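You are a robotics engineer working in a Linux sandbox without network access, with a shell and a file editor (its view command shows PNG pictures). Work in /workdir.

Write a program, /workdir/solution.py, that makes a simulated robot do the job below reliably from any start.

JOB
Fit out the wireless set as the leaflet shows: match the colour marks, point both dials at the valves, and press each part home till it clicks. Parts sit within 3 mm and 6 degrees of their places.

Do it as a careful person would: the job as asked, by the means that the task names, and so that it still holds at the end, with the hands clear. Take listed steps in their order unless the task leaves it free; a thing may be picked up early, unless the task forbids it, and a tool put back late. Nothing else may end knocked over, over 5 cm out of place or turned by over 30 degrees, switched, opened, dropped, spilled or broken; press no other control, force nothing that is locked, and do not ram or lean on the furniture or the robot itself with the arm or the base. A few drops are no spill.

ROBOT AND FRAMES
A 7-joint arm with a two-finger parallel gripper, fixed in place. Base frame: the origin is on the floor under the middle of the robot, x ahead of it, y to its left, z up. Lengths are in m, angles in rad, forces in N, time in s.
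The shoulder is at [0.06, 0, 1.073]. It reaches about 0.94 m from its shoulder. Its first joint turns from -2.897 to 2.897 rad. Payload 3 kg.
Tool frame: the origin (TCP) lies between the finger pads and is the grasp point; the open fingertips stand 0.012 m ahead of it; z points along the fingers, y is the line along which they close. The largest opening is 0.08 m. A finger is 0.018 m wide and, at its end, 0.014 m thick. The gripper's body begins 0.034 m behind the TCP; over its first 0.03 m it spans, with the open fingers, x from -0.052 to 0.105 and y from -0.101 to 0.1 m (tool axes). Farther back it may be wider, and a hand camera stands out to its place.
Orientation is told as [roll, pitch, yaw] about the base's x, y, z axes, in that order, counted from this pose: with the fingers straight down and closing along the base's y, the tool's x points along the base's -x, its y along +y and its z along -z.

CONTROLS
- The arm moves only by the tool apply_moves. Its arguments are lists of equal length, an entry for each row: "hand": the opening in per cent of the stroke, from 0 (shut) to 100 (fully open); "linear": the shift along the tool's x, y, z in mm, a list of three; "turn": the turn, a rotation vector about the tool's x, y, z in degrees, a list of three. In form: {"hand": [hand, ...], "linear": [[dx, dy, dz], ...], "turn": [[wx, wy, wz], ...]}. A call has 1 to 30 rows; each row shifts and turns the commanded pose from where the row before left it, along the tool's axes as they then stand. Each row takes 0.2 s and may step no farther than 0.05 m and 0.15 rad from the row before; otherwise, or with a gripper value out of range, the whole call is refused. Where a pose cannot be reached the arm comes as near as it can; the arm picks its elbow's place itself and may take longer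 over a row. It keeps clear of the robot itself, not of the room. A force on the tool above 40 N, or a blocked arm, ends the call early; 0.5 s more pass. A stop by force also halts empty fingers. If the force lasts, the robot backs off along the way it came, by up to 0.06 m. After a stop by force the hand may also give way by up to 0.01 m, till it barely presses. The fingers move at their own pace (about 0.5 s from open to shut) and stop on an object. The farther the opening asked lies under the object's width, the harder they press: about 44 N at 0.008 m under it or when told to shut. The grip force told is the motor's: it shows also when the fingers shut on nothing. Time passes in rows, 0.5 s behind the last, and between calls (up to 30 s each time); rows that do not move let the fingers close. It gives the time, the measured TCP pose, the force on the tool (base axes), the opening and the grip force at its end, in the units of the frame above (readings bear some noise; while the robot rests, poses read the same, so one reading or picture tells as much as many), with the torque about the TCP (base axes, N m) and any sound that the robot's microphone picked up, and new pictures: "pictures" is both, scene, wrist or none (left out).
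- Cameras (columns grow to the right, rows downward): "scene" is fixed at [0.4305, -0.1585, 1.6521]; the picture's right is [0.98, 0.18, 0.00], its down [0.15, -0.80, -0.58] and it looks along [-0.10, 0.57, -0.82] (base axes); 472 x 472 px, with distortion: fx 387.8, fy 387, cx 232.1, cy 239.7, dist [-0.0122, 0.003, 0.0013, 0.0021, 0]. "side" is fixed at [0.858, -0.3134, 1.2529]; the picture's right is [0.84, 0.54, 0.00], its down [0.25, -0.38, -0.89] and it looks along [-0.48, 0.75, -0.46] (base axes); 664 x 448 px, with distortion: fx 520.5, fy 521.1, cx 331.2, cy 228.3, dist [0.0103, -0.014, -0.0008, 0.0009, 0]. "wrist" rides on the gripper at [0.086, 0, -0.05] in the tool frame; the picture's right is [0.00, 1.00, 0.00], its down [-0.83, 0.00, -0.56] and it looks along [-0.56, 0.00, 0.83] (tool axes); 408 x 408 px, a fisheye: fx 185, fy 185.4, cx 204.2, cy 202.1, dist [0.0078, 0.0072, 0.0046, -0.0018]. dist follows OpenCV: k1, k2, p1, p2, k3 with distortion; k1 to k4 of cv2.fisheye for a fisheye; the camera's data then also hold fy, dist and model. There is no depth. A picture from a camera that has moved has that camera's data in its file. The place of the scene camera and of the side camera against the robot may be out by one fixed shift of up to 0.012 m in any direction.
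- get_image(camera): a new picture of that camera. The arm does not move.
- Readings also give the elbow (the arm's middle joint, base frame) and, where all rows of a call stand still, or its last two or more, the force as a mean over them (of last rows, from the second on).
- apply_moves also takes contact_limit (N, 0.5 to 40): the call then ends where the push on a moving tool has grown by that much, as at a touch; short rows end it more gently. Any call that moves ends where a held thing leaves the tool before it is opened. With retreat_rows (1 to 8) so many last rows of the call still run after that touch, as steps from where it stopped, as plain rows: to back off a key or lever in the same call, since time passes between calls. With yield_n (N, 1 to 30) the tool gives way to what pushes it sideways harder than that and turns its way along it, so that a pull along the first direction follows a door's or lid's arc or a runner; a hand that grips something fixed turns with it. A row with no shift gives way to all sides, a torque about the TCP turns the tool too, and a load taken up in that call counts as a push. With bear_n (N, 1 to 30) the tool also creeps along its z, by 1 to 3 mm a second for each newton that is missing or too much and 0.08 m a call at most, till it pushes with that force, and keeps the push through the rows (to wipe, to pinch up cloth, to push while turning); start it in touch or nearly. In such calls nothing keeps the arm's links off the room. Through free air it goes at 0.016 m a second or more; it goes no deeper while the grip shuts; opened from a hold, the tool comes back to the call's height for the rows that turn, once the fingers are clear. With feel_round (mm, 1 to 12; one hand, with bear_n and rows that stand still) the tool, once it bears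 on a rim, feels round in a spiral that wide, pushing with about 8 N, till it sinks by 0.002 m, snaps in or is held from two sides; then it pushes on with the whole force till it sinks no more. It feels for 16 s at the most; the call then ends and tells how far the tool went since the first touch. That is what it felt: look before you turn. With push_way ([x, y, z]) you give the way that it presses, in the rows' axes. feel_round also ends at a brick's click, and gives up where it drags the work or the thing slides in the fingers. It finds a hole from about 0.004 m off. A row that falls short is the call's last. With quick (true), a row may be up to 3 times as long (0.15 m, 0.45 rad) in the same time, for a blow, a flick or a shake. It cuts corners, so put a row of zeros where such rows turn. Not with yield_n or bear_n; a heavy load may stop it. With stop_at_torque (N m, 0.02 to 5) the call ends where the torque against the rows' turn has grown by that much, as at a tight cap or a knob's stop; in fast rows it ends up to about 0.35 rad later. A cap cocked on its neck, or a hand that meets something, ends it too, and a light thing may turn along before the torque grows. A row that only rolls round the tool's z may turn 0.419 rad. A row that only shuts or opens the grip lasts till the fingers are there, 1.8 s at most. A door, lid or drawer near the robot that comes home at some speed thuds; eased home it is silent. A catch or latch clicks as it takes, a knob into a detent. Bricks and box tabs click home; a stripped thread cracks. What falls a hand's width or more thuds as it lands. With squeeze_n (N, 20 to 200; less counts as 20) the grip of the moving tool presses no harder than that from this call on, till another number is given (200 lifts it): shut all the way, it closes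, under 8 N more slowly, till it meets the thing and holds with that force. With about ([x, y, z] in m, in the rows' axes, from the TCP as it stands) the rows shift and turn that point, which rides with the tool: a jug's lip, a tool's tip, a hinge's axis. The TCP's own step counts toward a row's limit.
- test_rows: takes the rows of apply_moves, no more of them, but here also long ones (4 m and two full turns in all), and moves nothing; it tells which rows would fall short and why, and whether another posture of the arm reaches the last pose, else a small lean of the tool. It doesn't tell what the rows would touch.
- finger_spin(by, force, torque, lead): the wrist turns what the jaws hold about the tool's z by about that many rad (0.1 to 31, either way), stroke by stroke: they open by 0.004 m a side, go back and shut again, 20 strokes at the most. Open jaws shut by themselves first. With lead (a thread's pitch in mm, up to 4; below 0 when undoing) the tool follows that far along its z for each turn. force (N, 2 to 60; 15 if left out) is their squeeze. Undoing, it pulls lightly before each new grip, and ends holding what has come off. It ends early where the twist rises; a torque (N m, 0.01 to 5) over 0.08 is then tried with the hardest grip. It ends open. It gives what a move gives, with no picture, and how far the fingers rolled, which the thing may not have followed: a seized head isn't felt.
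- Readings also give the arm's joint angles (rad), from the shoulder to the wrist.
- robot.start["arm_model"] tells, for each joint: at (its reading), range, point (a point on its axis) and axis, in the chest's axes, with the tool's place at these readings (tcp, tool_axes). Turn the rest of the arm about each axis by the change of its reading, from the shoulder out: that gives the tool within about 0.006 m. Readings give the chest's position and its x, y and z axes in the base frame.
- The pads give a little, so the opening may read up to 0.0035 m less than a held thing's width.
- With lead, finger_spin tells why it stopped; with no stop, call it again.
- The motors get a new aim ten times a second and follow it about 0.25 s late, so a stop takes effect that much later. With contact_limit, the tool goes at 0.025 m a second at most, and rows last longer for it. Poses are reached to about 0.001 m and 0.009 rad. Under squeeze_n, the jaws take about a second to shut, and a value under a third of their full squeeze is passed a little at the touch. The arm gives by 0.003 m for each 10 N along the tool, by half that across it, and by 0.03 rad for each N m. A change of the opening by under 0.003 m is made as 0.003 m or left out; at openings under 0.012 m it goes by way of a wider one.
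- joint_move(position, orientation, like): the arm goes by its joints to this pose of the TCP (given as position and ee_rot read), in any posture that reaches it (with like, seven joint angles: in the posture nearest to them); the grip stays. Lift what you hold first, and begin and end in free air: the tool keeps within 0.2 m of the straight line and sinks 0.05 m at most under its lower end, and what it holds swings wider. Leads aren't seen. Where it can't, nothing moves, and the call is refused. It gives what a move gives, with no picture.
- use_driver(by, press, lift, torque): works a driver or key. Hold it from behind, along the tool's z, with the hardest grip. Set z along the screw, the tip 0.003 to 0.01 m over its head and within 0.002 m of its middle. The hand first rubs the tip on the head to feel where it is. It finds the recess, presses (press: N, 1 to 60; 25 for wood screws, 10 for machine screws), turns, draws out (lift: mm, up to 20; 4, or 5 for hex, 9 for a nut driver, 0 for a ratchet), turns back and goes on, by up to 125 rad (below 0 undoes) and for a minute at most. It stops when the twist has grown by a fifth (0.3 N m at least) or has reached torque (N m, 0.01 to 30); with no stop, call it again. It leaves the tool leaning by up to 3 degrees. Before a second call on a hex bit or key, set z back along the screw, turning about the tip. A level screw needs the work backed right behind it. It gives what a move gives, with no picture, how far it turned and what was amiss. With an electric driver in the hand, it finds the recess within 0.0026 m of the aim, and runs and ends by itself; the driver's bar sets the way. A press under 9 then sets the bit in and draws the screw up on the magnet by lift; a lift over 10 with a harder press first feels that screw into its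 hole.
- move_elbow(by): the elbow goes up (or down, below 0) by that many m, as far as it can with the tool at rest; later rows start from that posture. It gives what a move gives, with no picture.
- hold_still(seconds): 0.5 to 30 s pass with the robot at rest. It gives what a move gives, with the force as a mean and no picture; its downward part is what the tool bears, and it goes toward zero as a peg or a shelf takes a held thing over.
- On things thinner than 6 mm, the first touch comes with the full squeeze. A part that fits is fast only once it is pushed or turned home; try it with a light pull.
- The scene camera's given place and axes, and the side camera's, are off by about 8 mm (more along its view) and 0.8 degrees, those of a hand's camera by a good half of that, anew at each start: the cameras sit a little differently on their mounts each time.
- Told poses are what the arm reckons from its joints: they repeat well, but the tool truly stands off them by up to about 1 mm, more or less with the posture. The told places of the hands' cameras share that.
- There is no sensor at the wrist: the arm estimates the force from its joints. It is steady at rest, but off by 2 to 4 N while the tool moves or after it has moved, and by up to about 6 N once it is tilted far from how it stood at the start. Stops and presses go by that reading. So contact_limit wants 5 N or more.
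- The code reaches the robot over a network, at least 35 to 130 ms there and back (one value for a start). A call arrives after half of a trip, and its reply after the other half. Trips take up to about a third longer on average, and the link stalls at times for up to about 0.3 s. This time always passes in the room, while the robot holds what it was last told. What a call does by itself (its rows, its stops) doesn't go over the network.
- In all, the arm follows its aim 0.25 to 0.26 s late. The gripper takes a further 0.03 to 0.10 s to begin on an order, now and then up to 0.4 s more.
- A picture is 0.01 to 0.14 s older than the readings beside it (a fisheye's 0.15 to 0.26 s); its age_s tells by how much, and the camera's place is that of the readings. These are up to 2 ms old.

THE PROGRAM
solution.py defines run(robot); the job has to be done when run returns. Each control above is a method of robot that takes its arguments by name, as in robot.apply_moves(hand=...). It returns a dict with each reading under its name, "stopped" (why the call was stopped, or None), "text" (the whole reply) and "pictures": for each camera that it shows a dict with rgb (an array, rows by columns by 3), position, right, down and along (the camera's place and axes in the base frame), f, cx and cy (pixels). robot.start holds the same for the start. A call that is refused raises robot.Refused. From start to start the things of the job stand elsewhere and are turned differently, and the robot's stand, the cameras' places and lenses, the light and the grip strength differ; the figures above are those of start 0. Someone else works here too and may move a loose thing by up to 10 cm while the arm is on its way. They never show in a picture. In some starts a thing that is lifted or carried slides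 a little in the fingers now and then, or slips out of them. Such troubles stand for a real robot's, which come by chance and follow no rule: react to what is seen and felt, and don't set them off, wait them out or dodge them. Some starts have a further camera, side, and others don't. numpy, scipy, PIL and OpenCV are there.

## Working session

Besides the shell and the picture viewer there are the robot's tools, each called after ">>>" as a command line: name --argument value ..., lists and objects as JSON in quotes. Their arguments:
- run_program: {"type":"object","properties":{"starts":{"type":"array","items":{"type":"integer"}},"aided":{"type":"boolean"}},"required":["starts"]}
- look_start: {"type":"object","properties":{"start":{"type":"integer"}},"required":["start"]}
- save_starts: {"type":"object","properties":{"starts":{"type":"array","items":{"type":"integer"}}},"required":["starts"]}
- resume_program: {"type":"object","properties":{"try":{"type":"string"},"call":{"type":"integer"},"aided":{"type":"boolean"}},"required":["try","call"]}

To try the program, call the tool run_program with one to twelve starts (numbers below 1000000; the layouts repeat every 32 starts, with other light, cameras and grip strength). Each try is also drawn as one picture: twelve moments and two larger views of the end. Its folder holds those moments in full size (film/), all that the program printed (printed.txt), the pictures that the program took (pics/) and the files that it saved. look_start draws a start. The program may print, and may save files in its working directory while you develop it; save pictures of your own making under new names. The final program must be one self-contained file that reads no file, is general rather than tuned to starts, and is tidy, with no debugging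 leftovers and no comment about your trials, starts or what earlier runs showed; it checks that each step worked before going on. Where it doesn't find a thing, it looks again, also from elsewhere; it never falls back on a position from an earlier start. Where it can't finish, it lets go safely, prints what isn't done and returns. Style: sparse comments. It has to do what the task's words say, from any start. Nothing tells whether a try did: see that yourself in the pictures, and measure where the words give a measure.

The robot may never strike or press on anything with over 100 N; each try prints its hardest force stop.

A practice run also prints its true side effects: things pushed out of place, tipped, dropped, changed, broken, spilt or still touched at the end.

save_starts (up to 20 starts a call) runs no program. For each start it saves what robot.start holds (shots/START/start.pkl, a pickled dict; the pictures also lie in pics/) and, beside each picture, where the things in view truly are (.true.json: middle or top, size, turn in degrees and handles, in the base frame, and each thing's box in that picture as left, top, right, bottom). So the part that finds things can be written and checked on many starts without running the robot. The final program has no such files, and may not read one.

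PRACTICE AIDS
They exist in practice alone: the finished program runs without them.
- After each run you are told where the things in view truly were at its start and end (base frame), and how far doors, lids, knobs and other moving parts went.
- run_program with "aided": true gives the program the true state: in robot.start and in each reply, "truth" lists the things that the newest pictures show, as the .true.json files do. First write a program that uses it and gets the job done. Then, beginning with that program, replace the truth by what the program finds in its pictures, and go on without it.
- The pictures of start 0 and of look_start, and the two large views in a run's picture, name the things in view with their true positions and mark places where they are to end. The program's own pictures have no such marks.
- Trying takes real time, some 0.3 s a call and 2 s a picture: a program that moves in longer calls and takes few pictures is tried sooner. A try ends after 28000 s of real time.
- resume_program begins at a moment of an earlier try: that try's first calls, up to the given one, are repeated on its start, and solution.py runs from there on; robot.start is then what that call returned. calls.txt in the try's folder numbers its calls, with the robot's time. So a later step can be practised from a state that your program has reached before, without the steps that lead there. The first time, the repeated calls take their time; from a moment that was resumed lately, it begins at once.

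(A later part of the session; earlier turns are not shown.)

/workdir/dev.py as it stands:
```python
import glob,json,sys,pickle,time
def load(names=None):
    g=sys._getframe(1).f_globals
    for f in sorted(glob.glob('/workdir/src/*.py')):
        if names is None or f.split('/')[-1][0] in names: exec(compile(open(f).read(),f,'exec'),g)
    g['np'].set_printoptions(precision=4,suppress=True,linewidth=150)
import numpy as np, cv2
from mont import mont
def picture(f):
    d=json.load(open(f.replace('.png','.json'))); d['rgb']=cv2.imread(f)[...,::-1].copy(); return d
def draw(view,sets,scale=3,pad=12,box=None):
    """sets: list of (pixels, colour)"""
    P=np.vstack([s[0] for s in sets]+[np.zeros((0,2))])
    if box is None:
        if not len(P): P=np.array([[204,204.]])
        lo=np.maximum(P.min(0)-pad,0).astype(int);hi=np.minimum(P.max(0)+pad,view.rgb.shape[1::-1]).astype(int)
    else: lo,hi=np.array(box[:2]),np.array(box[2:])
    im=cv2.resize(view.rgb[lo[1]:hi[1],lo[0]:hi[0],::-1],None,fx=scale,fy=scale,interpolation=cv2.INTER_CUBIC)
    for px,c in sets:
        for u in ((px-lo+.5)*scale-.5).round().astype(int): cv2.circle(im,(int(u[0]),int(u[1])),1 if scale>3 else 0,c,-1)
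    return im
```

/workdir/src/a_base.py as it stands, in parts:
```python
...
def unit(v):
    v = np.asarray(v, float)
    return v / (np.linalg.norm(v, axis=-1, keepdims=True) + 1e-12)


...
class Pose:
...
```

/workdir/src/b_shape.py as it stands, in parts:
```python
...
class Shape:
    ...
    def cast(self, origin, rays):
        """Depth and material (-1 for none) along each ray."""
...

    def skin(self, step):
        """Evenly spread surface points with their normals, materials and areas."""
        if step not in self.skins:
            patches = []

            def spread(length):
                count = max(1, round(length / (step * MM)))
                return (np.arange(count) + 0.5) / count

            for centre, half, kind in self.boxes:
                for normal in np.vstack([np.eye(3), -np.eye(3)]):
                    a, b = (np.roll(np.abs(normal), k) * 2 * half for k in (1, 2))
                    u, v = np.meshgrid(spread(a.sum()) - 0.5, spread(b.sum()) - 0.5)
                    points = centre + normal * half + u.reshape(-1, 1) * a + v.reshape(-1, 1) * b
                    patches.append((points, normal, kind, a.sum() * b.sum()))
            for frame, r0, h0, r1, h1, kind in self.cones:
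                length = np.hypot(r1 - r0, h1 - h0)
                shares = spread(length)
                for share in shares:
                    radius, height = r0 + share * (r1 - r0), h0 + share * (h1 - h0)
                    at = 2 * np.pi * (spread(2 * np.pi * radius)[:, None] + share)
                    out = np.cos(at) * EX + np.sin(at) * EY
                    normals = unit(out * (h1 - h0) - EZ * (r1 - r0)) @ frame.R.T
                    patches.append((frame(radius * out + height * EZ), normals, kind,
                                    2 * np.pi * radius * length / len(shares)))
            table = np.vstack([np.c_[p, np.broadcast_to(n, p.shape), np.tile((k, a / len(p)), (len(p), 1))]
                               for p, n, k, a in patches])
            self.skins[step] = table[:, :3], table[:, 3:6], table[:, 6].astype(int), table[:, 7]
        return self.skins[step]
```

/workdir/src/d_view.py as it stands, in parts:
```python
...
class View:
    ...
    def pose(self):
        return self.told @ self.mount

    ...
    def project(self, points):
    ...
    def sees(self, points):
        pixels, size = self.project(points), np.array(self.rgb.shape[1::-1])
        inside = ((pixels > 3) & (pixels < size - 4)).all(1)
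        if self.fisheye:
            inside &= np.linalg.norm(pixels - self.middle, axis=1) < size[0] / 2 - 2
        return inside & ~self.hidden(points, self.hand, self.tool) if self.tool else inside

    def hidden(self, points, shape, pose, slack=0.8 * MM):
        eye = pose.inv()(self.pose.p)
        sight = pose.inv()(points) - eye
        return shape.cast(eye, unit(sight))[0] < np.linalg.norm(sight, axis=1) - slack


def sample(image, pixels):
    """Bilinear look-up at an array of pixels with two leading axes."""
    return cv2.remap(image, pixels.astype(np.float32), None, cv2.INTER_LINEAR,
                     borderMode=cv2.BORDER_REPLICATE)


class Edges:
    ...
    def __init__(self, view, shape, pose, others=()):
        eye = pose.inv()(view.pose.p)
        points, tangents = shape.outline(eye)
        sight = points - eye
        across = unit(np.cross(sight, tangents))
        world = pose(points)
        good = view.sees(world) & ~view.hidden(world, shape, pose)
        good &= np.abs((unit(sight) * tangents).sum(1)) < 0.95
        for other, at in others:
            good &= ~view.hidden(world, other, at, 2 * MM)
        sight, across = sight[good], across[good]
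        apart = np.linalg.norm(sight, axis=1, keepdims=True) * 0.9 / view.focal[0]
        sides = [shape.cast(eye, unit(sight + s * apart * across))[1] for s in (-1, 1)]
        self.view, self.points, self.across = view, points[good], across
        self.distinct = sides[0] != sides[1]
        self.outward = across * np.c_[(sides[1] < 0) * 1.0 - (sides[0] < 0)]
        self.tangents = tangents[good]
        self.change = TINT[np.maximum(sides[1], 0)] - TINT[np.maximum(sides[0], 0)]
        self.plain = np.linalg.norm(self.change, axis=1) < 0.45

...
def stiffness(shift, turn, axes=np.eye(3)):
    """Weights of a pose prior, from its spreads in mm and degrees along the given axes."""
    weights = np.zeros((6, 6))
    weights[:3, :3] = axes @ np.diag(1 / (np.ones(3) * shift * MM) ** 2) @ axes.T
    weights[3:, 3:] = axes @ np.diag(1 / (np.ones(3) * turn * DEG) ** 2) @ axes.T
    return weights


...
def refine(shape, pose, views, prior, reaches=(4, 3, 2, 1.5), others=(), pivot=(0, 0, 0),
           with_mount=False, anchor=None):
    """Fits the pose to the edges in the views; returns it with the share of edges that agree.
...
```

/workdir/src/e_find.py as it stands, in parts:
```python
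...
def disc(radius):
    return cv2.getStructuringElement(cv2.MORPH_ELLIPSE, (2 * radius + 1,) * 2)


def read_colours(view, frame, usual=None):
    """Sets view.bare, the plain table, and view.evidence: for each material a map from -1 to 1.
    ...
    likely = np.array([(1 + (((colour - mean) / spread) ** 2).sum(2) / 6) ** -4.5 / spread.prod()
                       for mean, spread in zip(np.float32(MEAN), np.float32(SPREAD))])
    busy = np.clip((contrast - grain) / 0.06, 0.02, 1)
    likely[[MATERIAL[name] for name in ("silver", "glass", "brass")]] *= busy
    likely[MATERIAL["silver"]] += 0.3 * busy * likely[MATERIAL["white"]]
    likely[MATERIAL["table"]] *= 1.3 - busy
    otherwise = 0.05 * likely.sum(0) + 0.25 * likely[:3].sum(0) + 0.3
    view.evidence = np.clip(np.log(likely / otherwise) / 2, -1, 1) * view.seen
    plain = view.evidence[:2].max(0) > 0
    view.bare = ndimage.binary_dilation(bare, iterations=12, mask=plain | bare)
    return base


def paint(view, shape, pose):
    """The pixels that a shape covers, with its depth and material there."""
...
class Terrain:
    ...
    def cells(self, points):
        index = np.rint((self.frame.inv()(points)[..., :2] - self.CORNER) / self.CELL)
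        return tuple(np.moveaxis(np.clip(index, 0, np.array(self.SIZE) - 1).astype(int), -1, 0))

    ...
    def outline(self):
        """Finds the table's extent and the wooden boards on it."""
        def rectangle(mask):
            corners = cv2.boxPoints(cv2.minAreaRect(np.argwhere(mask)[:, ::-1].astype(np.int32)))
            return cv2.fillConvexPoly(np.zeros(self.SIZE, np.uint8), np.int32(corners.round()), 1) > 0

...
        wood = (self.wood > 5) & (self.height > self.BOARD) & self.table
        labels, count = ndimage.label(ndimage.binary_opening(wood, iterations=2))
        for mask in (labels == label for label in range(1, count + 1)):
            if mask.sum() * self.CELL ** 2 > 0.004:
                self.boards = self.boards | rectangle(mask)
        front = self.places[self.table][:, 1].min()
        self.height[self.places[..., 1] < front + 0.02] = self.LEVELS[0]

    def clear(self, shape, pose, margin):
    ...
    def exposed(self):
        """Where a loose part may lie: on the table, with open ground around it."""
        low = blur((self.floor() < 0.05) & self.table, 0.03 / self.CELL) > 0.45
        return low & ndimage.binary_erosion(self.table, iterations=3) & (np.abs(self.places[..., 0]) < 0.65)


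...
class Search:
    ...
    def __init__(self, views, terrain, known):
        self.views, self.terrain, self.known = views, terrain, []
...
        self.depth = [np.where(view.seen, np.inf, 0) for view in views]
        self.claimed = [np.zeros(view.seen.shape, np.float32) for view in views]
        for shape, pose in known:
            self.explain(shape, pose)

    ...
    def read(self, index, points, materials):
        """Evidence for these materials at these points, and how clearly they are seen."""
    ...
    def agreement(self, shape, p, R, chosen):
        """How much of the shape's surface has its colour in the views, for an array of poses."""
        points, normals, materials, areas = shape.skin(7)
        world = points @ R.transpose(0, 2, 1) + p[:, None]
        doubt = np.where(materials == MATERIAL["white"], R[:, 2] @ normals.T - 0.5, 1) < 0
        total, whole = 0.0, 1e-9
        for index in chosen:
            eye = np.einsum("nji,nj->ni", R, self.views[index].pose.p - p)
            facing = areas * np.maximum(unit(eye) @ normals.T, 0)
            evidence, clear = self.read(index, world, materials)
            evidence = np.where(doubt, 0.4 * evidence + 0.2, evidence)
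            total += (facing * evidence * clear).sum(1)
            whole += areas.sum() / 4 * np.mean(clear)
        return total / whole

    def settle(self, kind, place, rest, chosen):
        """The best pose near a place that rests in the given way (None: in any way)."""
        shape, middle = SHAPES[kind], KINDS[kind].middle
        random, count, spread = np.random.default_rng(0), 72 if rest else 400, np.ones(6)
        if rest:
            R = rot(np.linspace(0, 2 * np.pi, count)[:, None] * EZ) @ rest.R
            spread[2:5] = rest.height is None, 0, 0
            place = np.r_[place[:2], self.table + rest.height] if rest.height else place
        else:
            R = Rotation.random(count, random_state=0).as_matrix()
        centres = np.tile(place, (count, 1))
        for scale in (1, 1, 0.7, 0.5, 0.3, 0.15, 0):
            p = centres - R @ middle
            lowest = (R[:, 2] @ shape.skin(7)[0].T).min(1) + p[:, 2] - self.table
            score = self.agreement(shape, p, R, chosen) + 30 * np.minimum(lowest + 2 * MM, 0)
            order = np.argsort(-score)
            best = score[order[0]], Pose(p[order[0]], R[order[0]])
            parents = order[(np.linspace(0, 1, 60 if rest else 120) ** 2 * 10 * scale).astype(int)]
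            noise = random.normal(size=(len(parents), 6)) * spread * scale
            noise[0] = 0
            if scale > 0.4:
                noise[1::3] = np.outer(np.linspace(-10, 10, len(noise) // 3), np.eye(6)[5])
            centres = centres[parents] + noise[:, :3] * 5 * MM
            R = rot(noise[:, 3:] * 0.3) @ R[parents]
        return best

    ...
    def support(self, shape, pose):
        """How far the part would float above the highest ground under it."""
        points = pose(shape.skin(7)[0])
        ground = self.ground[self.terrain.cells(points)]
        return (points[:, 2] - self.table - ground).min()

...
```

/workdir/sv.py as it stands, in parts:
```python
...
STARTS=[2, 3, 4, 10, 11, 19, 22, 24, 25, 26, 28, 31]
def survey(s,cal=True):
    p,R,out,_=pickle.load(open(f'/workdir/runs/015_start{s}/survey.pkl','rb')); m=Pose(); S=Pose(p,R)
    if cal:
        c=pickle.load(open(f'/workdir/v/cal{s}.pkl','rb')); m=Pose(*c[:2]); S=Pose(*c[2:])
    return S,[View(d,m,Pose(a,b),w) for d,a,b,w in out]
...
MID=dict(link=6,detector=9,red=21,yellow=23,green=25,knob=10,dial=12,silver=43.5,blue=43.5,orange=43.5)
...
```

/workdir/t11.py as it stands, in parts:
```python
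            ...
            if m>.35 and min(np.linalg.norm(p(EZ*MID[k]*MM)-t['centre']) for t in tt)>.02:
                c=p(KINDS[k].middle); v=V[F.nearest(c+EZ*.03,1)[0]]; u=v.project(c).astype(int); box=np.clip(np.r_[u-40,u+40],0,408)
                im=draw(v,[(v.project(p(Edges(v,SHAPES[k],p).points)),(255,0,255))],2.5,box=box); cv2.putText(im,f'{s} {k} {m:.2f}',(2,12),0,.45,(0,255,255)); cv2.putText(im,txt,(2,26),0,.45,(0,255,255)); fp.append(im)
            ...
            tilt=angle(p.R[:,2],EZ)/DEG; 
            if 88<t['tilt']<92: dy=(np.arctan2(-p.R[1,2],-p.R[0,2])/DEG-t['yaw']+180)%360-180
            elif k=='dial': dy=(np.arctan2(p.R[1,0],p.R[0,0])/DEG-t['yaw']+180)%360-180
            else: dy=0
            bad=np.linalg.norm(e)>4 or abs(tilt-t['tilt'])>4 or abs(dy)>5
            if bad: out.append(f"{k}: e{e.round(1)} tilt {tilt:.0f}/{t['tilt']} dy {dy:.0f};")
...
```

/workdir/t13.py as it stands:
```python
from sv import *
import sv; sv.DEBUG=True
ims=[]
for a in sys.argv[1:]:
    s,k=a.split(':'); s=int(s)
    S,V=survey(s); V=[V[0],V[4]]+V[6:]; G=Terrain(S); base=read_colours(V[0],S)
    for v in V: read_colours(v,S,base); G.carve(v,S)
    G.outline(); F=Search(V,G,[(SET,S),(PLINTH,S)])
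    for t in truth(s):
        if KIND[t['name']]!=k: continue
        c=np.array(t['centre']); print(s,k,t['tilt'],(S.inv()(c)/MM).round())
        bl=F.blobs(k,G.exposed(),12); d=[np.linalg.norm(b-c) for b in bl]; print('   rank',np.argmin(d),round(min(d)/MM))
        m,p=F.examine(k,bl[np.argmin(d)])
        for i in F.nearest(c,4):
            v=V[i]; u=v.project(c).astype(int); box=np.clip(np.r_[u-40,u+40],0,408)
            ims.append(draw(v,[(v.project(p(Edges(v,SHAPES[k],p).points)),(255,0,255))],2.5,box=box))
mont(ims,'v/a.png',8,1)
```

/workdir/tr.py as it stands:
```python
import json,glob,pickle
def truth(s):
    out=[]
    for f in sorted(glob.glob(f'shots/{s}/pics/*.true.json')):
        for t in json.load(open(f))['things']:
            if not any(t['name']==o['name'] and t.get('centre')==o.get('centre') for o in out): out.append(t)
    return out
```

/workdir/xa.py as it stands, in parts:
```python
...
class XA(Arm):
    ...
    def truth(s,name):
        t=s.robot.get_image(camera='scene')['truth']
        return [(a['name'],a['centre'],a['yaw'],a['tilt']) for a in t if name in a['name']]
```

View /workdir/v/b.png

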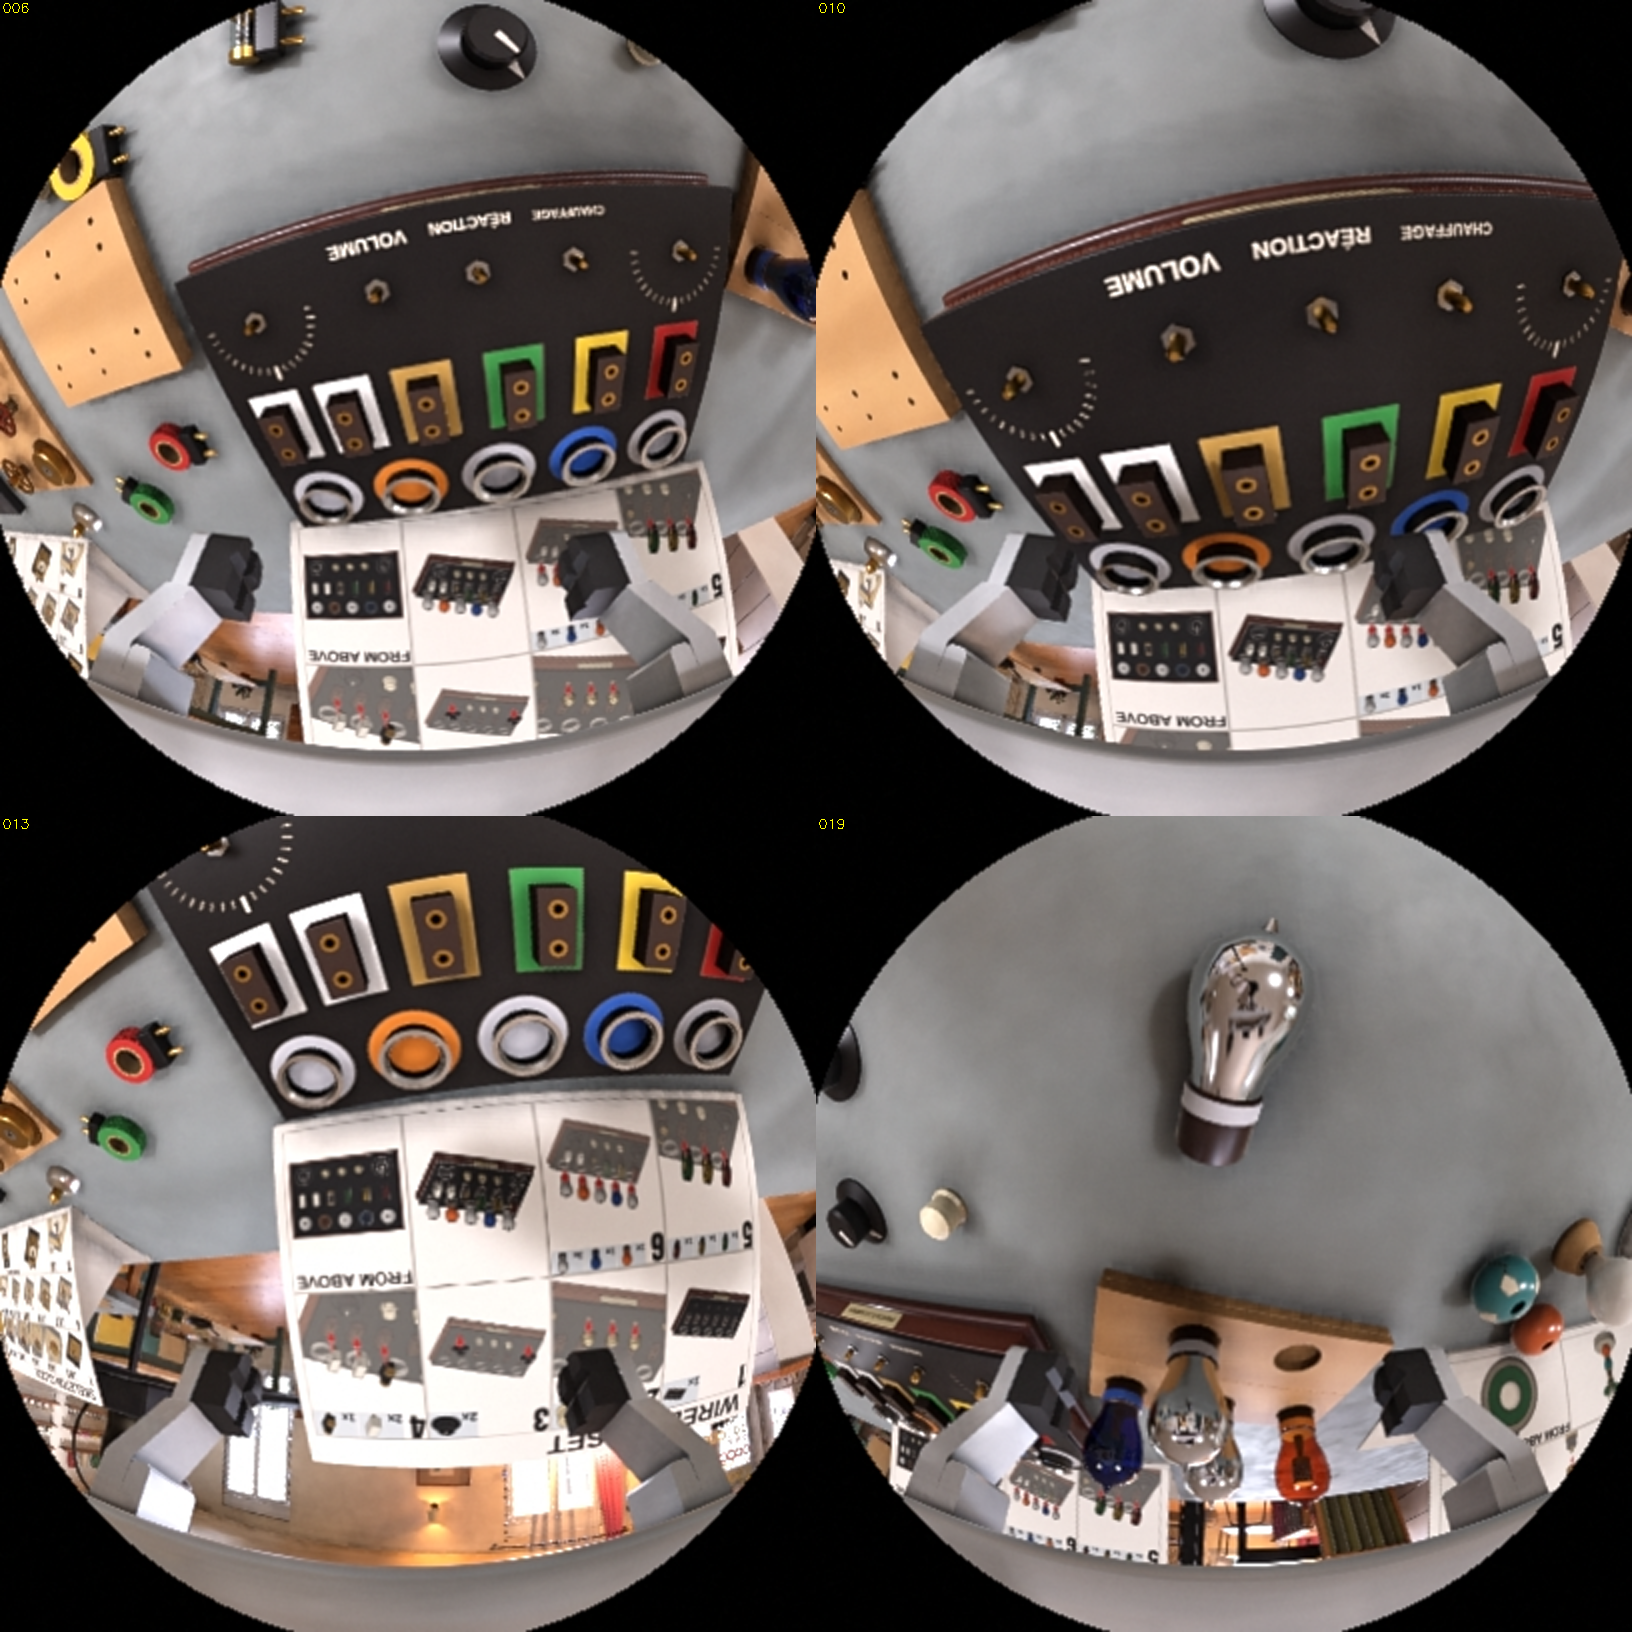

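```bash
cd /workdir && sed -i 's/v=V\[F.nearest(c+EZ\*.03,1)\[0\]\]/v=min(V,key=lambda v:np.linalg.norm(v.pose.p-c)+(not v.sees(c[None])[0]))/' t11.py && python3 t13.py 24:green 24:yellow 28:green 25:yellow 22:link 31:silver
```

```text
24 green 90 [ 349. -215.    9.]
   rank 0 25
       green 0.008 score 0.62 share 0.59 apart 0.66 floats -20
       green None score 0.63 share 0.60 apart 0.66 floats -21
24 yellow 90 [395. -94.   9.]
   rank 0 16
       yellow 0.008 score 0.47 share 0.57 apart 0.57 floats -20
       yellow None score 0.48 share 0.58 apart 0.60 floats -20
28 green 90 [ 283. -223.    8.]
   rank 0 14
       green 0.008 score 0.64 share 0.52 apart 0.72 floats -20
       green None score 0.61 share 0.54 apart 0.72 floats -21
25 yellow 90 [ 245. -232.    8.]
   rank 0 24
       yellow 0.008 score 0.62 share 0.62 apart 0.80 floats -14
       yellow None score 0.62 share 0.59 apart 0.77 floats -13
22 link 90 [ 324. -251.    8.]
   rank 0 7
       link None score 0.60 share 0.43 apart 0.85 floats -10
       link 0.008 score 0.83 share 0.68 apart 0.91 floats -0
       link None score 0.82 share 0.69 apart 0.92 floats -2
22 link 90 [287. -20.   8.]
   rank 1 7
       link 0.008 score 0.60 share 0.39 apart 0.93 floats -20
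       link None score 0.58 share 0.40 apart 0.92 floats -21
31 silver 0 [-322. -241.   52.]
   rank 1 13
       silver None score 0.22 share 0.60 apart 0.97 floats -11
       silver None score 0.28 share 0.60 apart 0.97 floats -11
31 silver 84 [-279.   21.   19.]
   rank 2 13
       silver 0.0194 score 0.09 share 0.63 apart 1.00 floats 0
       silver None score 0.13 share 0.66 apart 1.00 floats 1
31 silver 0 [-257. -244.   52.]
   rank 8 13
       silver None score 0.23 share 0.59 apart 0.95 floats -11
       silver None score 0.23 share 0.61 apart 0.95 floats -11
```

View /workdir/v/a.png

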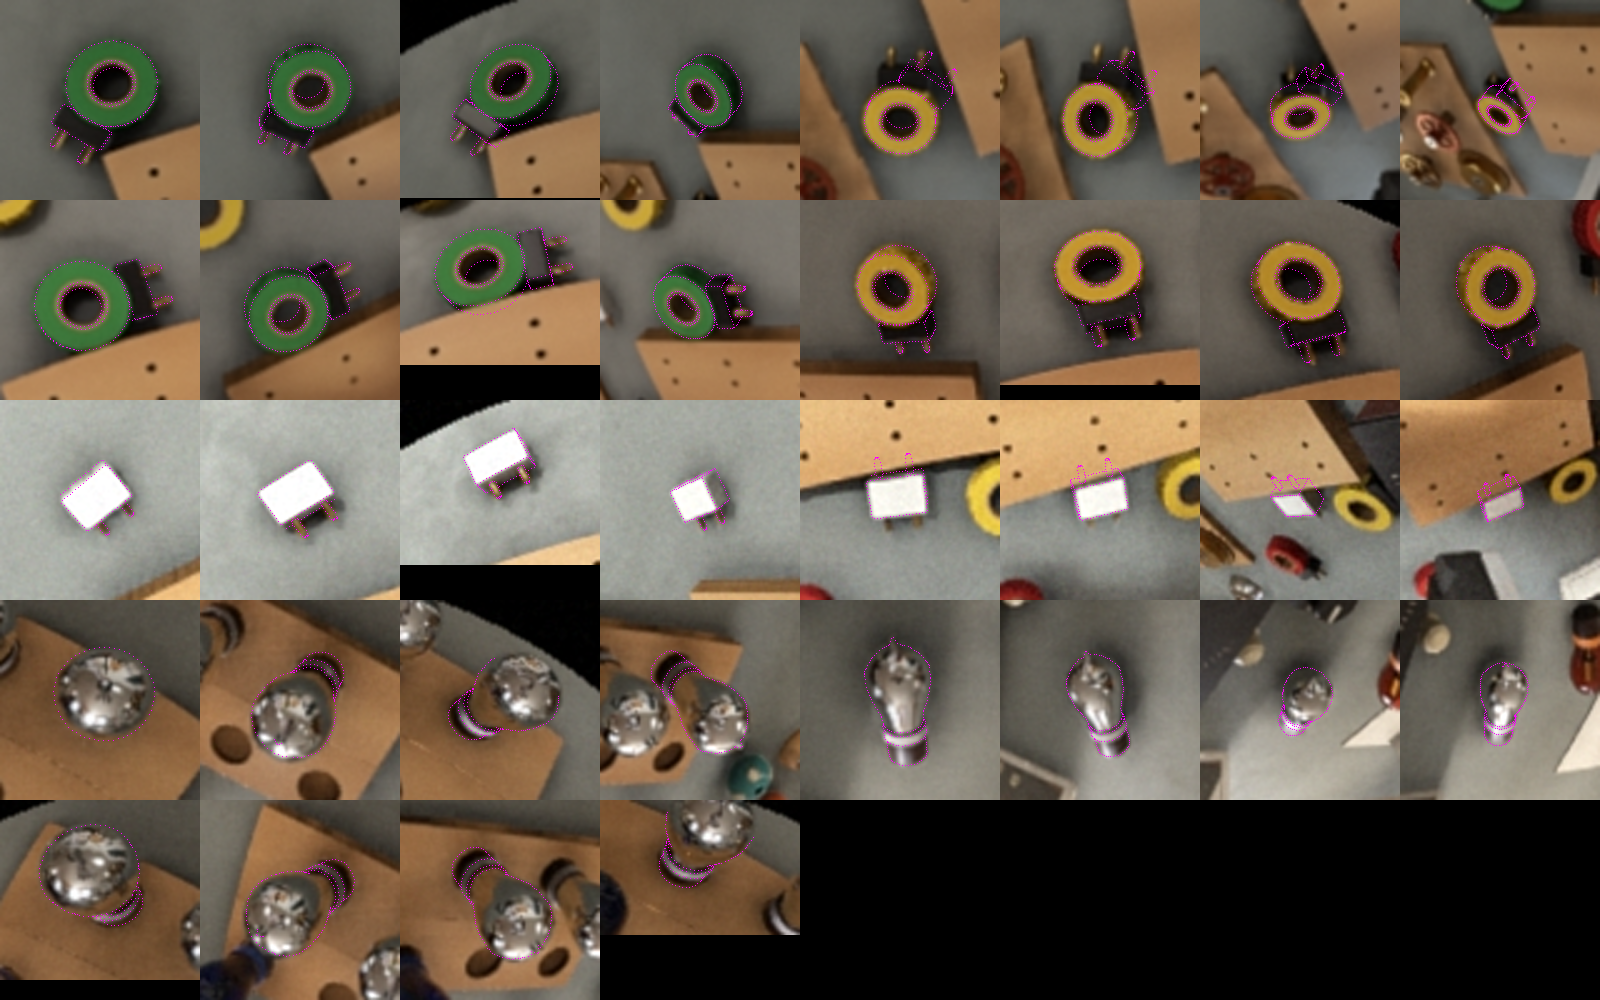

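```bash
cd /workdir && python3 - <<'E'
s=open('src/b_shape.py').read()
s=s.replace('''    def skin(self, step):''','''    def edges(self, eye, gap):
        """The outline that eye sees: points, tangents, normals and the materials on both sides."""
        points, tangents = self.outline(eye)
        rays, distance = unit(points - eye), np.linalg.norm(points - eye, axis=1)
        good = (self.cast(eye, rays)[0] > distance - 0.8 * MM) & (np.abs((rays * tangents).sum(1)) < 0.95)
        across = unit(np.cross(rays, tangents))[good]
        sides = [self.cast(eye, unit(rays[good] + side * across))[1] for side in (-gap, gap)]
        return points[good], tangents[good], across, np.array(sides).T

    def skin(self, step):''')
open('src/b_shape.py','w').write(s)
s=open('src/d_view.py').read()
a=s.index("        eye = pose.inv()(view.pose.p)\n        points, tangents = shape.outline"); b=s.index("        self.plain =")
s=s[:a]+'''        edges = shape.edges(pose.inv()(view.pose.p), 0.9 / view.focal[0])
        world = pose(edges[0])
        good = view.sees(world)
        for other, at in others:
            good &= ~view.hidden(world, other, at, 2 * MM)
        self.view = view
        self.points, self.tangents, self.across, sides = (a[good] for a in edges)
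        self.distinct = sides[:, 0] != sides[:, 1]
        self.outward = self.across * np.diff((sides < 0) * 1.0)
        self.change = np.diff(TINT[np.maximum(sides, 0)], axis=1)[:, 0]
'''+s[b:]
open('src/d_view.py','w').write(s)
s=open('src/e_find.py').read()
s=s.replace("""    plain = view.evidence[:2]""","""    view.colour = colour * np.float32([1, 2, 2])
    plain = view.evidence[:2]""")
s=s.replace("""        doubt = np.where(materials == MATERIAL["white"], R[:, 2] @ normals.T - 0.5, 1) < 0
""","""        pale = np.isin(materials, [MATERIAL["white"], MATERIAL["silver"]])
        doubt = pale & (R[:, 2] @ normals.T < 0.5)
""")
s=s.replace('''    def settle(self''','''    def sharpness(self, rim, p, R, chosen):
        """How plainly the views show an outline, for an array of poses."""
        points, across = (a @ R.transpose(0, 2, 1) for a in rim)
        total, whole = 0.0, 1e-9
        for view in (self.views[index] for index in chosen):
            distance = np.linalg.norm(view.pose.p - p[0])
            a, b = (sample(view.colour, view.project(points + p[:, None] + side * across))
                    for side in np.array([-1.3, 1.3]) * distance / view.focal[0])
            total += np.tanh(np.linalg.norm(a - b, axis=2) / 0.5).mean(1) / distance ** 2
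            whole += distance ** -2
        return total / whole

    def settle(self''')
s=s.replace("""            spread[2:5] = rest.height""","""            points, _, across, sides = shape.edges(rest.R[2] + middle, 0.5 * MM)
            rim = [a[sides[:, 0] != sides[:, 1]][::2] for a in (points, across)]
            spread[2:5] = rest.height""")
s=s.replace("""            lowest = (R[:, 2] @ shape.skin(7)[0].T).min(1) + p[:, 2] - self.table
            score = self.agreement(shape, p, R, chosen) + 30 * np.minimum(lowest + 2 * MM, 0)
""","""            points = shape.skin(12)[0] @ R.transpose(0, 2, 1) + p[:, None]
            holes = rest and rest.height is None
            floor = self.table + (0 if holes else self.solid[self.terrain.cells(points)])
            sunk = np.clip(floor - 2 * MM - points[..., 2], 0, 0.01).max(1)
            score = self.agreement(shape, p, R, chosen) - 30 * sunk
            merit = score + 2 * self.sharpness(rim, p, R, chosen) if rest else score
""").replace("order = np.argsort(-score)","order = np.argsort(-merit)")
s=s.replace("""        self.table, self.ground = terrain.frame.p[2], cv2.dilate(terrain.boards * terrain.BOARD, disc(4))
""","""        self.table, boards = terrain.frame.p[2], terrain.boards * terrain.BOARD
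        self.solid, self.ground = cv2.erode(boards, disc(2)), cv2.dilate(boards, disc(4))
""")
open('src/e_find.py','w').write(s)
E
cat > both.sh <<'E'
python3 t11.py 2 3 4 10 11 19 > v/o1.txt & python3 t11.py 22 24 25 26 28 31; wait; cat v/o1.txt; python3 -c "
import cv2,numpy as np
a=[cv2.imread('v/b%d.png'%i) for i in (2,22)]; w=max(x.shape[1] for x in a); cv2.imwrite('v/b.png',np.vstack([np.pad(x,((0,0),(0,w-x.shape[1]),(0,0))) for x in a]))"
E
sh both.sh
```

```text
22 5.4s 27.3s gre 74 yel 60 red 62 dia 98,96 blu 56 ora 59 sil 72,64,63 kno 93,90,88 lin 79,65 det 64 
       link: e[ 0.1 -1.3  0.2] tilt 90/90 dy 8;
24 5.0s 27.1s gre 57 yel 44 red 68 dia 97,97 blu 58 ora 64 sil 73,62,55 kno 91,87,86 lin 54,50 det 56 
       green: e[-0.3 -1.5 -1.1] tilt 90/90 dy -77; yellow: e[-1.2  2.5 -1.1] tilt 90/90 dy -17; link: e[ 0.6 -1.5  6.6] tilt 118/54 dy 0;
25 4.3s 27.6s gre 69 yel 64 red 62 dia 98,95 blu 53 ora 72 sil 77,59,55 kno 89,87,83 lin 75,65 det  
       yellow: e[0.2 0.3 0. ] tilt 90/90 dy 6; detector:MISSING
26 5.2s 26.7s gre 67 yel 68 red 64 dia 95,94 blu 65 ora 58 sil 81,59,58 kno 91,90,87 lin 76,71 det 63  
28 5.3s 23.7s gre 57 yel 66 red 50 dia 96,94 blu 78 ora 53 sil 79,58,56 kno 92,88,87 lin 75,75 det 51 
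       green: e[-0.9 -0.3  0.1] tilt 90/90 dy -35;
31 3.9s 18.1s gre 66 yel 65 red 57 dia 94,93 blu 54 ora 82 sil 58,57,56 kno 88,87,82 lin 68,66 det 64 
       silver: e[-262.4   42.7   33.8] tilt 0/84 dy 0; link: e[ 0.1 -1.  -0.6] tilt 90/90 dy -170;
2 5.5s 23.4s gre 69 yel 60 red 66 dia 96,95 blu 71 ora 59 sil 75,66,57 kno 91,90,85 lin 76,57 det 56  
3 5.1s 27.6s gre 71 yel 64 red 68 dia 96,95 blu 55 ora 67 sil 78,62,58 kno 93,91,88 lin 81,69 det 51  
4 4.5s 21.9s gre 76 yel 66 red 67 dia 98,94 blu 79 ora 49 sil 75,57,47 kno 90,89,85 lin 83,74 det 56 
       blue: e[-418.6 -338.1  -18.5] tilt 57/0 dy 0;
10 4.4s 23.7s gre 48 yel 68 red 51 dia 95,93 blu 60 ora 80 sil 77,67,61 kno 97,95,90 lin 74,71 det 58  
11 4.2s 26.7s gre 73 yel 54 red 64 dia 98,96 blu 79 ora 59 sil 79,58,54 kno 97,93,92 lin 82,68 det 48 
       yellow: e[-0.6  0.6  0.2] tilt 90/90 dy 77; orange: e[-0.6  0.3  4. ] tilt 0/0 dy 0;
19 4.3s 21.0s gre 73 yel 69 red 68 dia 96,95 blu 61 ora 61 sil 73,72,55 kno 96,95,89 lin 82,72 det 54  
```

View /workdir/v/b.png

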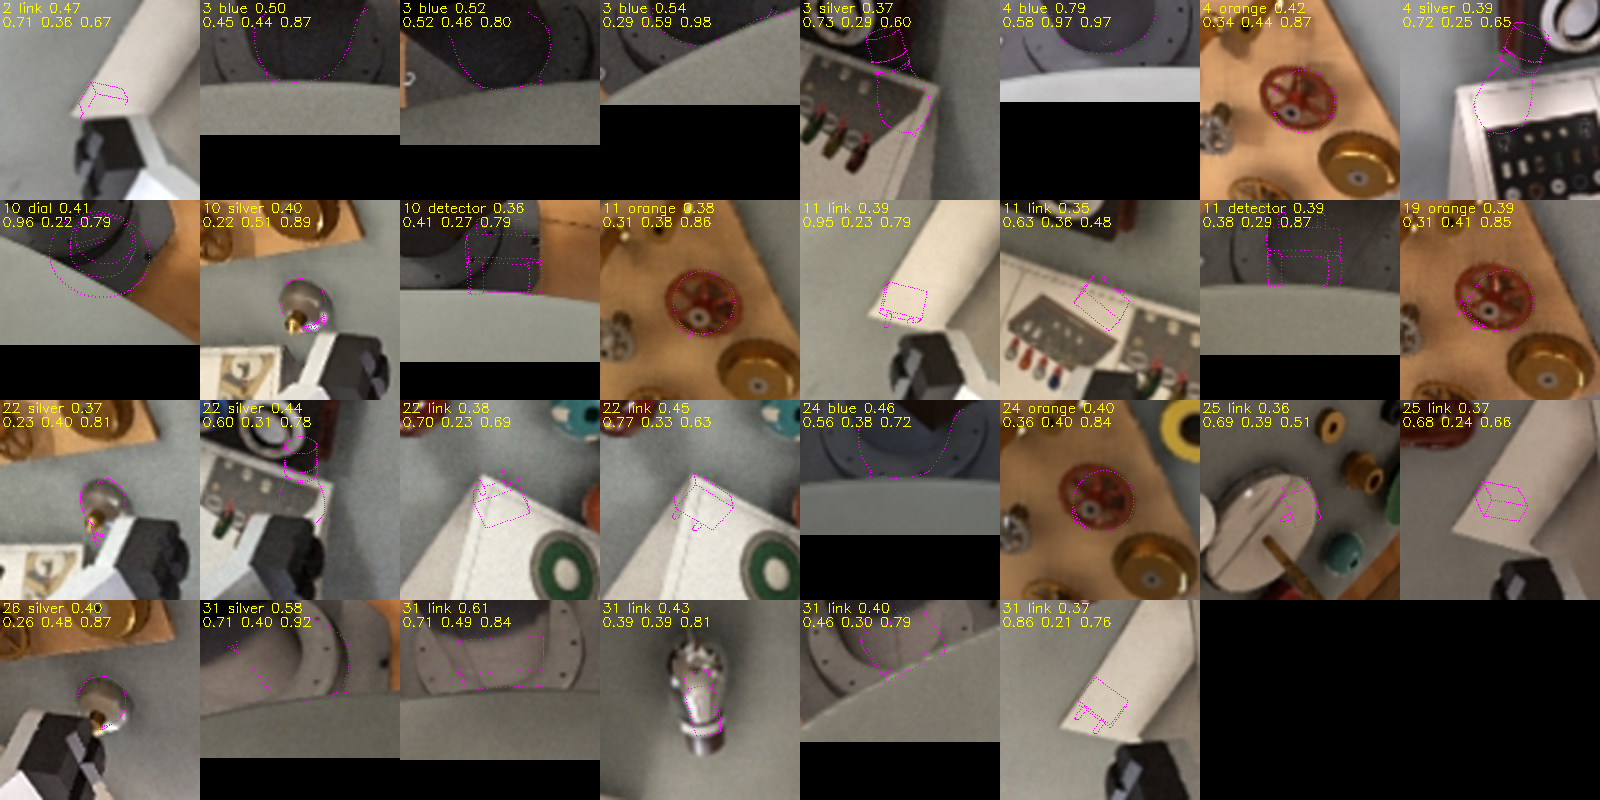

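```bash
cd /workdir && python3 - <<'E'
s=open('src/e_find.py').read()
s=s.replace("""        self.table = rectangle(ndimage.binary_opening(self.height < 5 * MM, iterations=4))
""","""        x, y = np.moveaxis(self.places, 2, 0)
        bare = ndimage.binary_opening(self.height < 5 * MM, iterations=4)
        front = np.median(np.where(bare, y, 0).min(1)[np.abs(x[:, 0]) < 0.45])
        self.table = (y > front) & (y < 0.2) & (np.abs(x) < 0.65)
""")
s=s.replace("""        front = self.places[self.table][:, 1].min()
        self.height[self.places[..., 1] < front + 0.02] = self.LEVELS[0]
""","""        self.height[y < front + 0.02] = self.LEVELS[0]
""")
s=s.replace("""(self.height > self.BOARD) & self.table
""","""(self.height > self.BOARD) & (y > front + 0.02) & (y < 0.2)
""")
s=s.replace("""iterations=3) & (np.abs(self.places[..., 0]) < 0.65)""","iterations=4)")
s=s.replace("""        ground = self.ground[self.terrain.cells(points)]
        return (points[:, 2] - self.table - ground).min()""","""        cells = self.terrain.cells(points)
        if self.terrain.table[cells].mean() < 0.7:
            return np.inf
        return (points[:, 2] - self.table - self.ground[cells]).min()""")
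open('src/e_find.py','w').write(s)
s=open('t11.py').read()
s=s.replace("if 88<t['tilt']<92: dy","if 0: dy").replace("np.linalg.norm(e)>4","np.linalg.norm(e)>3")
open('t11.py','w').write(s)
E
python3 t13.py 25:detector 24:yellow 24:link 4:orange 11:detector
```

```text
25 detector 89 [  65. -248.    8.]
   rank 0 5
       detector 0.0083 score 0.23 share 0.33 apart 0.86 floats 0
       detector None score 0.06 share 0.35 apart 0.90 floats -1
24 yellow 90 [395. -94.   9.]
   rank 0 16
       yellow None score 0.48 share 0.57 apart 0.60 floats -20
24 link 54 [ 184. -107.   12.]
   rank 0 5
       link 0.008 score 0.71 share 0.32 apart 0.84 floats -48
       link None score 0.55 share 0.45 apart 0.87 floats -12
24 link 90 [234.  60.   9.]
   rank 1 12
       link 0.008 score 0.52 share 0.49 apart 0.82 floats -0
       link None score 0.56 share 0.50 apart 0.82 floats -1
4 orange 0 [-345.   -8.   51.]
   rank 1 15
       orange None score 0.29 share 0.64 apart 0.74 floats -10
       orange None score 0.28 share 0.44 apart 0.63 floats 3
11 detector 89 [374.  82.   8.]
   rank 1 4
       detector 0.0083 score 0.15 share 0.68 apart 0.97 floats 0
       detector None score 0.18 share 0.65 apart 0.96 floats -2
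```

View /workdir/v/a.png

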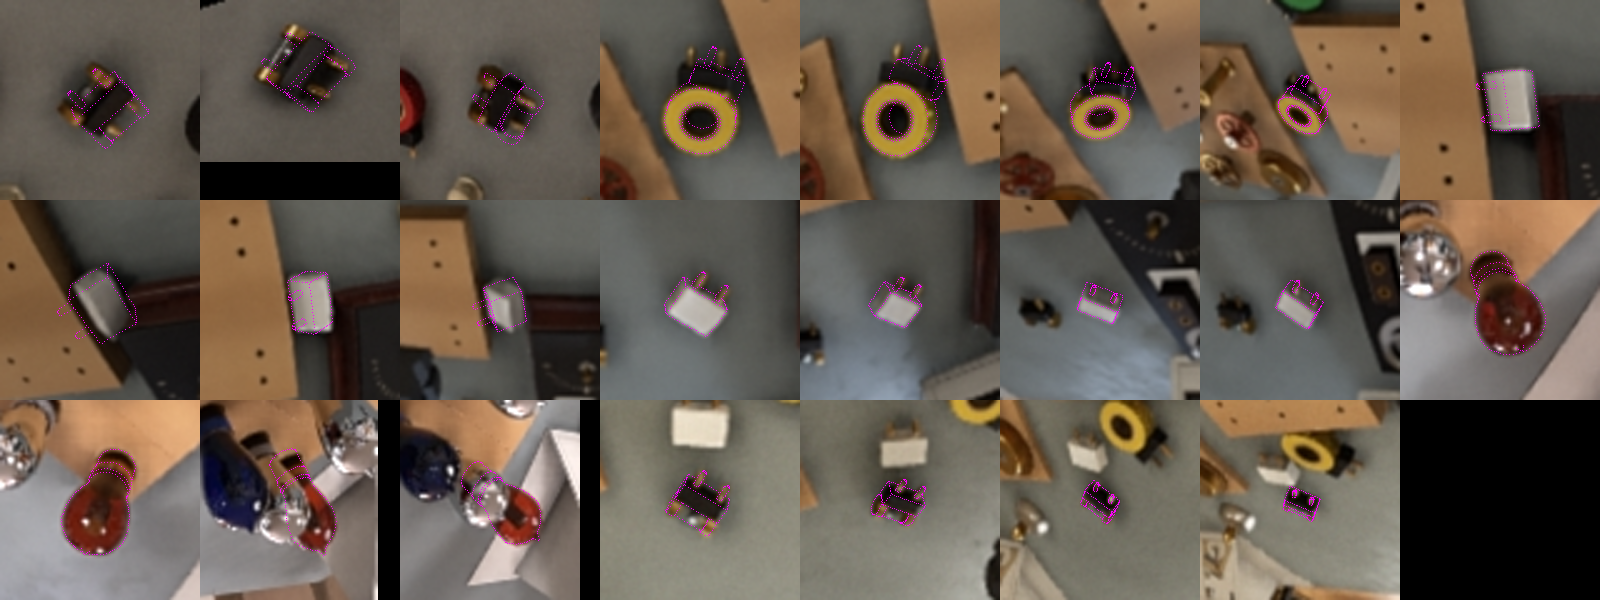

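```bash
cd /workdir && cat > t14.py <<'E'
from sv import *
from collections import defaultdict
D=defaultdict(list); names=list(MATERIAL)
for s in STARTS:
    S,V=survey(s); V=[V[0],V[4]]+V[6:]; base=read_colours(V[0],S); T=truth(s)
    res=[(k,Pose(p,R)) for k,p,R in pickle.load(open(f'v/found{s}.pkl','rb'))[0]]
    res=[(k,P) for k,P in res if min(np.linalg.norm(P(EZ*MID[k]*MM)-t['centre']) for t in T)<.0025]
    for v in V:
        read_colours(v,S,base)
        for k,P in res:
            if np.linalg.norm(P.p-v.pose.p)>.36: continue
            P=refine(SHAPES[k],P,[v],stiffness((1.5,1.5,.1),.1),(2,1.5))[0]
            at,d,m=paint(v,SHAPES[k],P); M=np.full((408,408),-1); M[at]=m; M[~v.seen]=-1
            for mm in np.unique(m):
                mask=M==mm; e=ndimage.binary_erosion(mask); e=e if e.sum()>.3*mask.sum() else mask
                D[k,names[mm]].append(np.c_[v.colour[e]/[1,2,2],v.evidence[mm][e]])
D={k:np.vstack(v) for k,v in D.items()}; pickle.dump(D,open('v/col.pkl','wb'))
for k in sorted(D,key=lambda k:k[::-1]):
    q=np.percentile(D[k],[10,50,90],axis=0); print('%-9s %-12s %6d'%(*k,len(D[k])),' | '.join('%5.2f %5.2f %5.2f'%tuple(q[:,i]) for i in range(3)),' ev %.2f'%D[k][:,3].mean(),COLOURS[k[1]])
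E
python3 t14.py; python3 t11.py 24
```

```text
detector  black          4824 -1.50 -1.15 -0.61 |  0.02  0.08  0.14 | -0.08 -0.00  0.04  ev 0.69 (-1.25, 0.4, 0.06, 0.05, 0.0, 0.045)
dial      black         72771 -1.68 -1.22 -0.62 |  0.02  0.07  0.12 | -0.05  0.00  0.05  ev 0.81 (-1.25, 0.4, 0.06, 0.05, 0.0, 0.045)
green     black          5755 -1.58 -1.20 -0.57 | -0.14  0.05  0.13 | -0.28 -0.02  0.03  ev 0.41 (-1.25, 0.4, 0.06, 0.05, 0.0, 0.045)
red       black          4307 -1.52 -1.18 -0.72 |  0.03  0.09  0.42 | -0.07 -0.00  0.04  ev 0.49 (-1.25, 0.4, 0.06, 0.05, 0.0, 0.045)
yellow    black          4096 -1.56 -1.22 -0.69 |  0.03  0.10  0.20 | -0.50 -0.03  0.03  ev 0.36 (-1.25, 0.4, 0.06, 0.05, 0.0, 0.045)
blue      blue            270 -0.67 -0.22  0.11 | -0.33 -0.27 -0.11 |  0.34  0.49  0.55  ev 0.95 (-0.7, 0.4, -0.15, 0.15, 0.45, 0.15)
blue      blue_glass     3807 -1.65 -1.23 -0.70 | -0.12  0.01  0.12 |  0.07  0.38  0.63  ev 0.68 (-1.25, 0.35, 0.02, 0.12, 0.33, 0.17)
detector  brass          2003 -1.07 -0.49  0.10 |  0.13  0.24  0.32 | -0.65 -0.44 -0.23  ev 0.69 (-0.45, 0.4, 0.19, 0.08, -0.36, 0.15)
green     brass          1122 -0.81 -0.42 -0.15 |  0.10  0.17  0.25 | -0.40 -0.25 -0.14  ev 0.65 (-0.45, 0.4, 0.19, 0.08, -0.36, 0.15)
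link      brass          1797 -0.60 -0.30  0.02 |  0.08  0.16  0.23 | -0.38 -0.24 -0.11  ev 0.48 (-0.45, 0.4, 0.19, 0.08, -0.36, 0.15)
red       brass           891 -0.73 -0.36 -0.03 |  0.10  0.17  0.23 | -0.38 -0.26 -0.14  ev 0.64 (-0.45, 0.4, 0.19, 0.08, -0.36, 0.15)
yellow    brass           858 -0.94 -0.43 -0.06 |  0.08  0.15  0.23 | -0.37 -0.24 -0.11  ev 0.54 (-0.45, 0.4, 0.19, 0.08, -0.36, 0.15)
blue      brown          1357 -1.61 -1.08 -0.55 |  0.13  0.28  0.44 | -0.35 -0.11  0.06  ev 0.52 (-1.2, 0.4, 0.28, 0.09, -0.1, 0.1)
orange    brown          1370 -1.45 -1.16 -0.75 |  0.15  0.26  0.48 | -0.42 -0.10 -0.03  ev 0.60 (-1.2, 0.4, 0.28, 0.09, -0.1, 0.1)
silver    brown         11348 -1.43 -0.94 -0.42 |  0.14  0.26  0.38 | -0.33 -0.10  0.00  ev 0.50 (-1.2, 0.4, 0.28, 0.09, -0.1, 0.1)
knob      cream         28513 -0.24  0.35  0.51 |  0.05  0.07  0.11 | -0.18 -0.12 -0.09  ev 0.95 (0.2, 0.35, 0.085, 0.03, -0.13, 0.04)
detector  glass          2240 -1.39 -0.74 -0.11 | -0.01  0.07  0.21 | -0.33 -0.06  0.02  ev 0.05 (-0.65, 0.45, 0.06, 0.08, -0.06, 0.1)
green     green         19117 -0.85 -0.35 -0.27 | -0.64 -0.59 -0.44 | -0.58 -0.54 -0.47  ev 0.99 (-0.55, 0.35, -0.52, 0.14, -0.51, 0.09)
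green     hole           1599 -1.55 -1.17 -0.83 |  0.19  0.27  0.34 | -0.54 -0.37 -0.23  ev 0.81 (-1.5, 0.4, 0.25, 0.12, -0.3, 0.15)
red       hole           1030 -1.49 -1.20 -0.79 |  0.21  0.30  0.39 | -0.49 -0.36 -0.24  ev 0.73 (-1.5, 0.4, 0.25, 0.12, -0.3, 0.15)
yellow    hole           1063 -1.62 -1.26 -0.74 |  0.21  0.29  0.39 | -0.67 -0.43 -0.24  ev 0.73 (-1.5, 0.4, 0.25, 0.12, -0.3, 0.15)
orange    orange          380 -0.86 -0.21 -0.01 |  0.44  0.50  0.56 | -0.62 -0.52 -0.38  ev 0.93 (-0.4, 0.4, 0.52, 0.08, -0.55, 0.13)
orange    orange_glass   5059 -1.39 -1.12 -0.72 |  0.35  0.61  0.89 | -0.42 -0.23 -0.06  ev 0.78 (-1.1, 0.3, 0.65, 0.18, -0.27, 0.14)
red       red            7144 -1.06 -0.50 -0.40 |  0.87  1.07  1.17 | -0.15 -0.05 -0.01  ev 0.99 (-0.7, 0.35, 1.0, 0.17, -0.06, 0.07)
silver    silver        73735 -0.48 -0.12  0.38 |  0.00  0.07  0.21 | -0.19 -0.03  0.03  ev 0.47 (-0.15, 0.35, 0.09, 0.08, -0.04, 0.08)
dial      white          1280  0.16  0.41  0.57 |  0.01  0.02  0.04 | -0.01  0.01  0.03  ev 0.92 (0.45, 0.25, 0.025, 0.03, 0.01, 0.025)
link      white         23260 -0.07  0.49  0.62 | -0.00  0.02  0.05 | -0.02  0.01  0.03  ev 0.77 (0.45, 0.25, 0.025, 0.03, 0.01, 0.025)
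silver    white          4147 -0.54  0.22  0.54 |  0.02  0.04  0.17 | -0.10  0.03  0.06  ev 0.29 (0.45, 0.25, 0.025, 0.03, 0.01, 0.025)
green     wood           1920 -0.42 -0.15  0.02 | -0.08  0.01  0.11 | -0.38 -0.32 -0.26  ev -0.87 (-0.05, 0.25, 0.28, 0.04, -0.33, 0.05)
red       wood           1372 -0.41 -0.18 -0.05 |  0.33  0.41  0.52 | -0.26 -0.19 -0.15  ev 0.05 (-0.05, 0.25, 0.28, 0.04, -0.33, 0.05)
yellow    wood           1335 -0.48 -0.16  0.01 |  0.16  0.19  0.24 | -0.63 -0.53 -0.44  ev -0.48 (-0.05, 0.25, 0.28, 0.04, -0.33, 0.05)
yellow    yellow         9511 -0.37  0.07  0.14 |  0.14  0.17  0.22 | -0.95 -0.86 -0.72  ev 0.97 (-0.15, 0.4, 0.18, 0.06, -0.82, 0.15)
24 4.4s 27.8s gre 57 yel 44 red 68 dia 97,97 blu 58 ora 64 sil 73,62,55 kno 91,87,86 lin 54,50 det 56 
       link: e[ 0.6 -1.5  6.6] tilt 118/54 dy 0;
```

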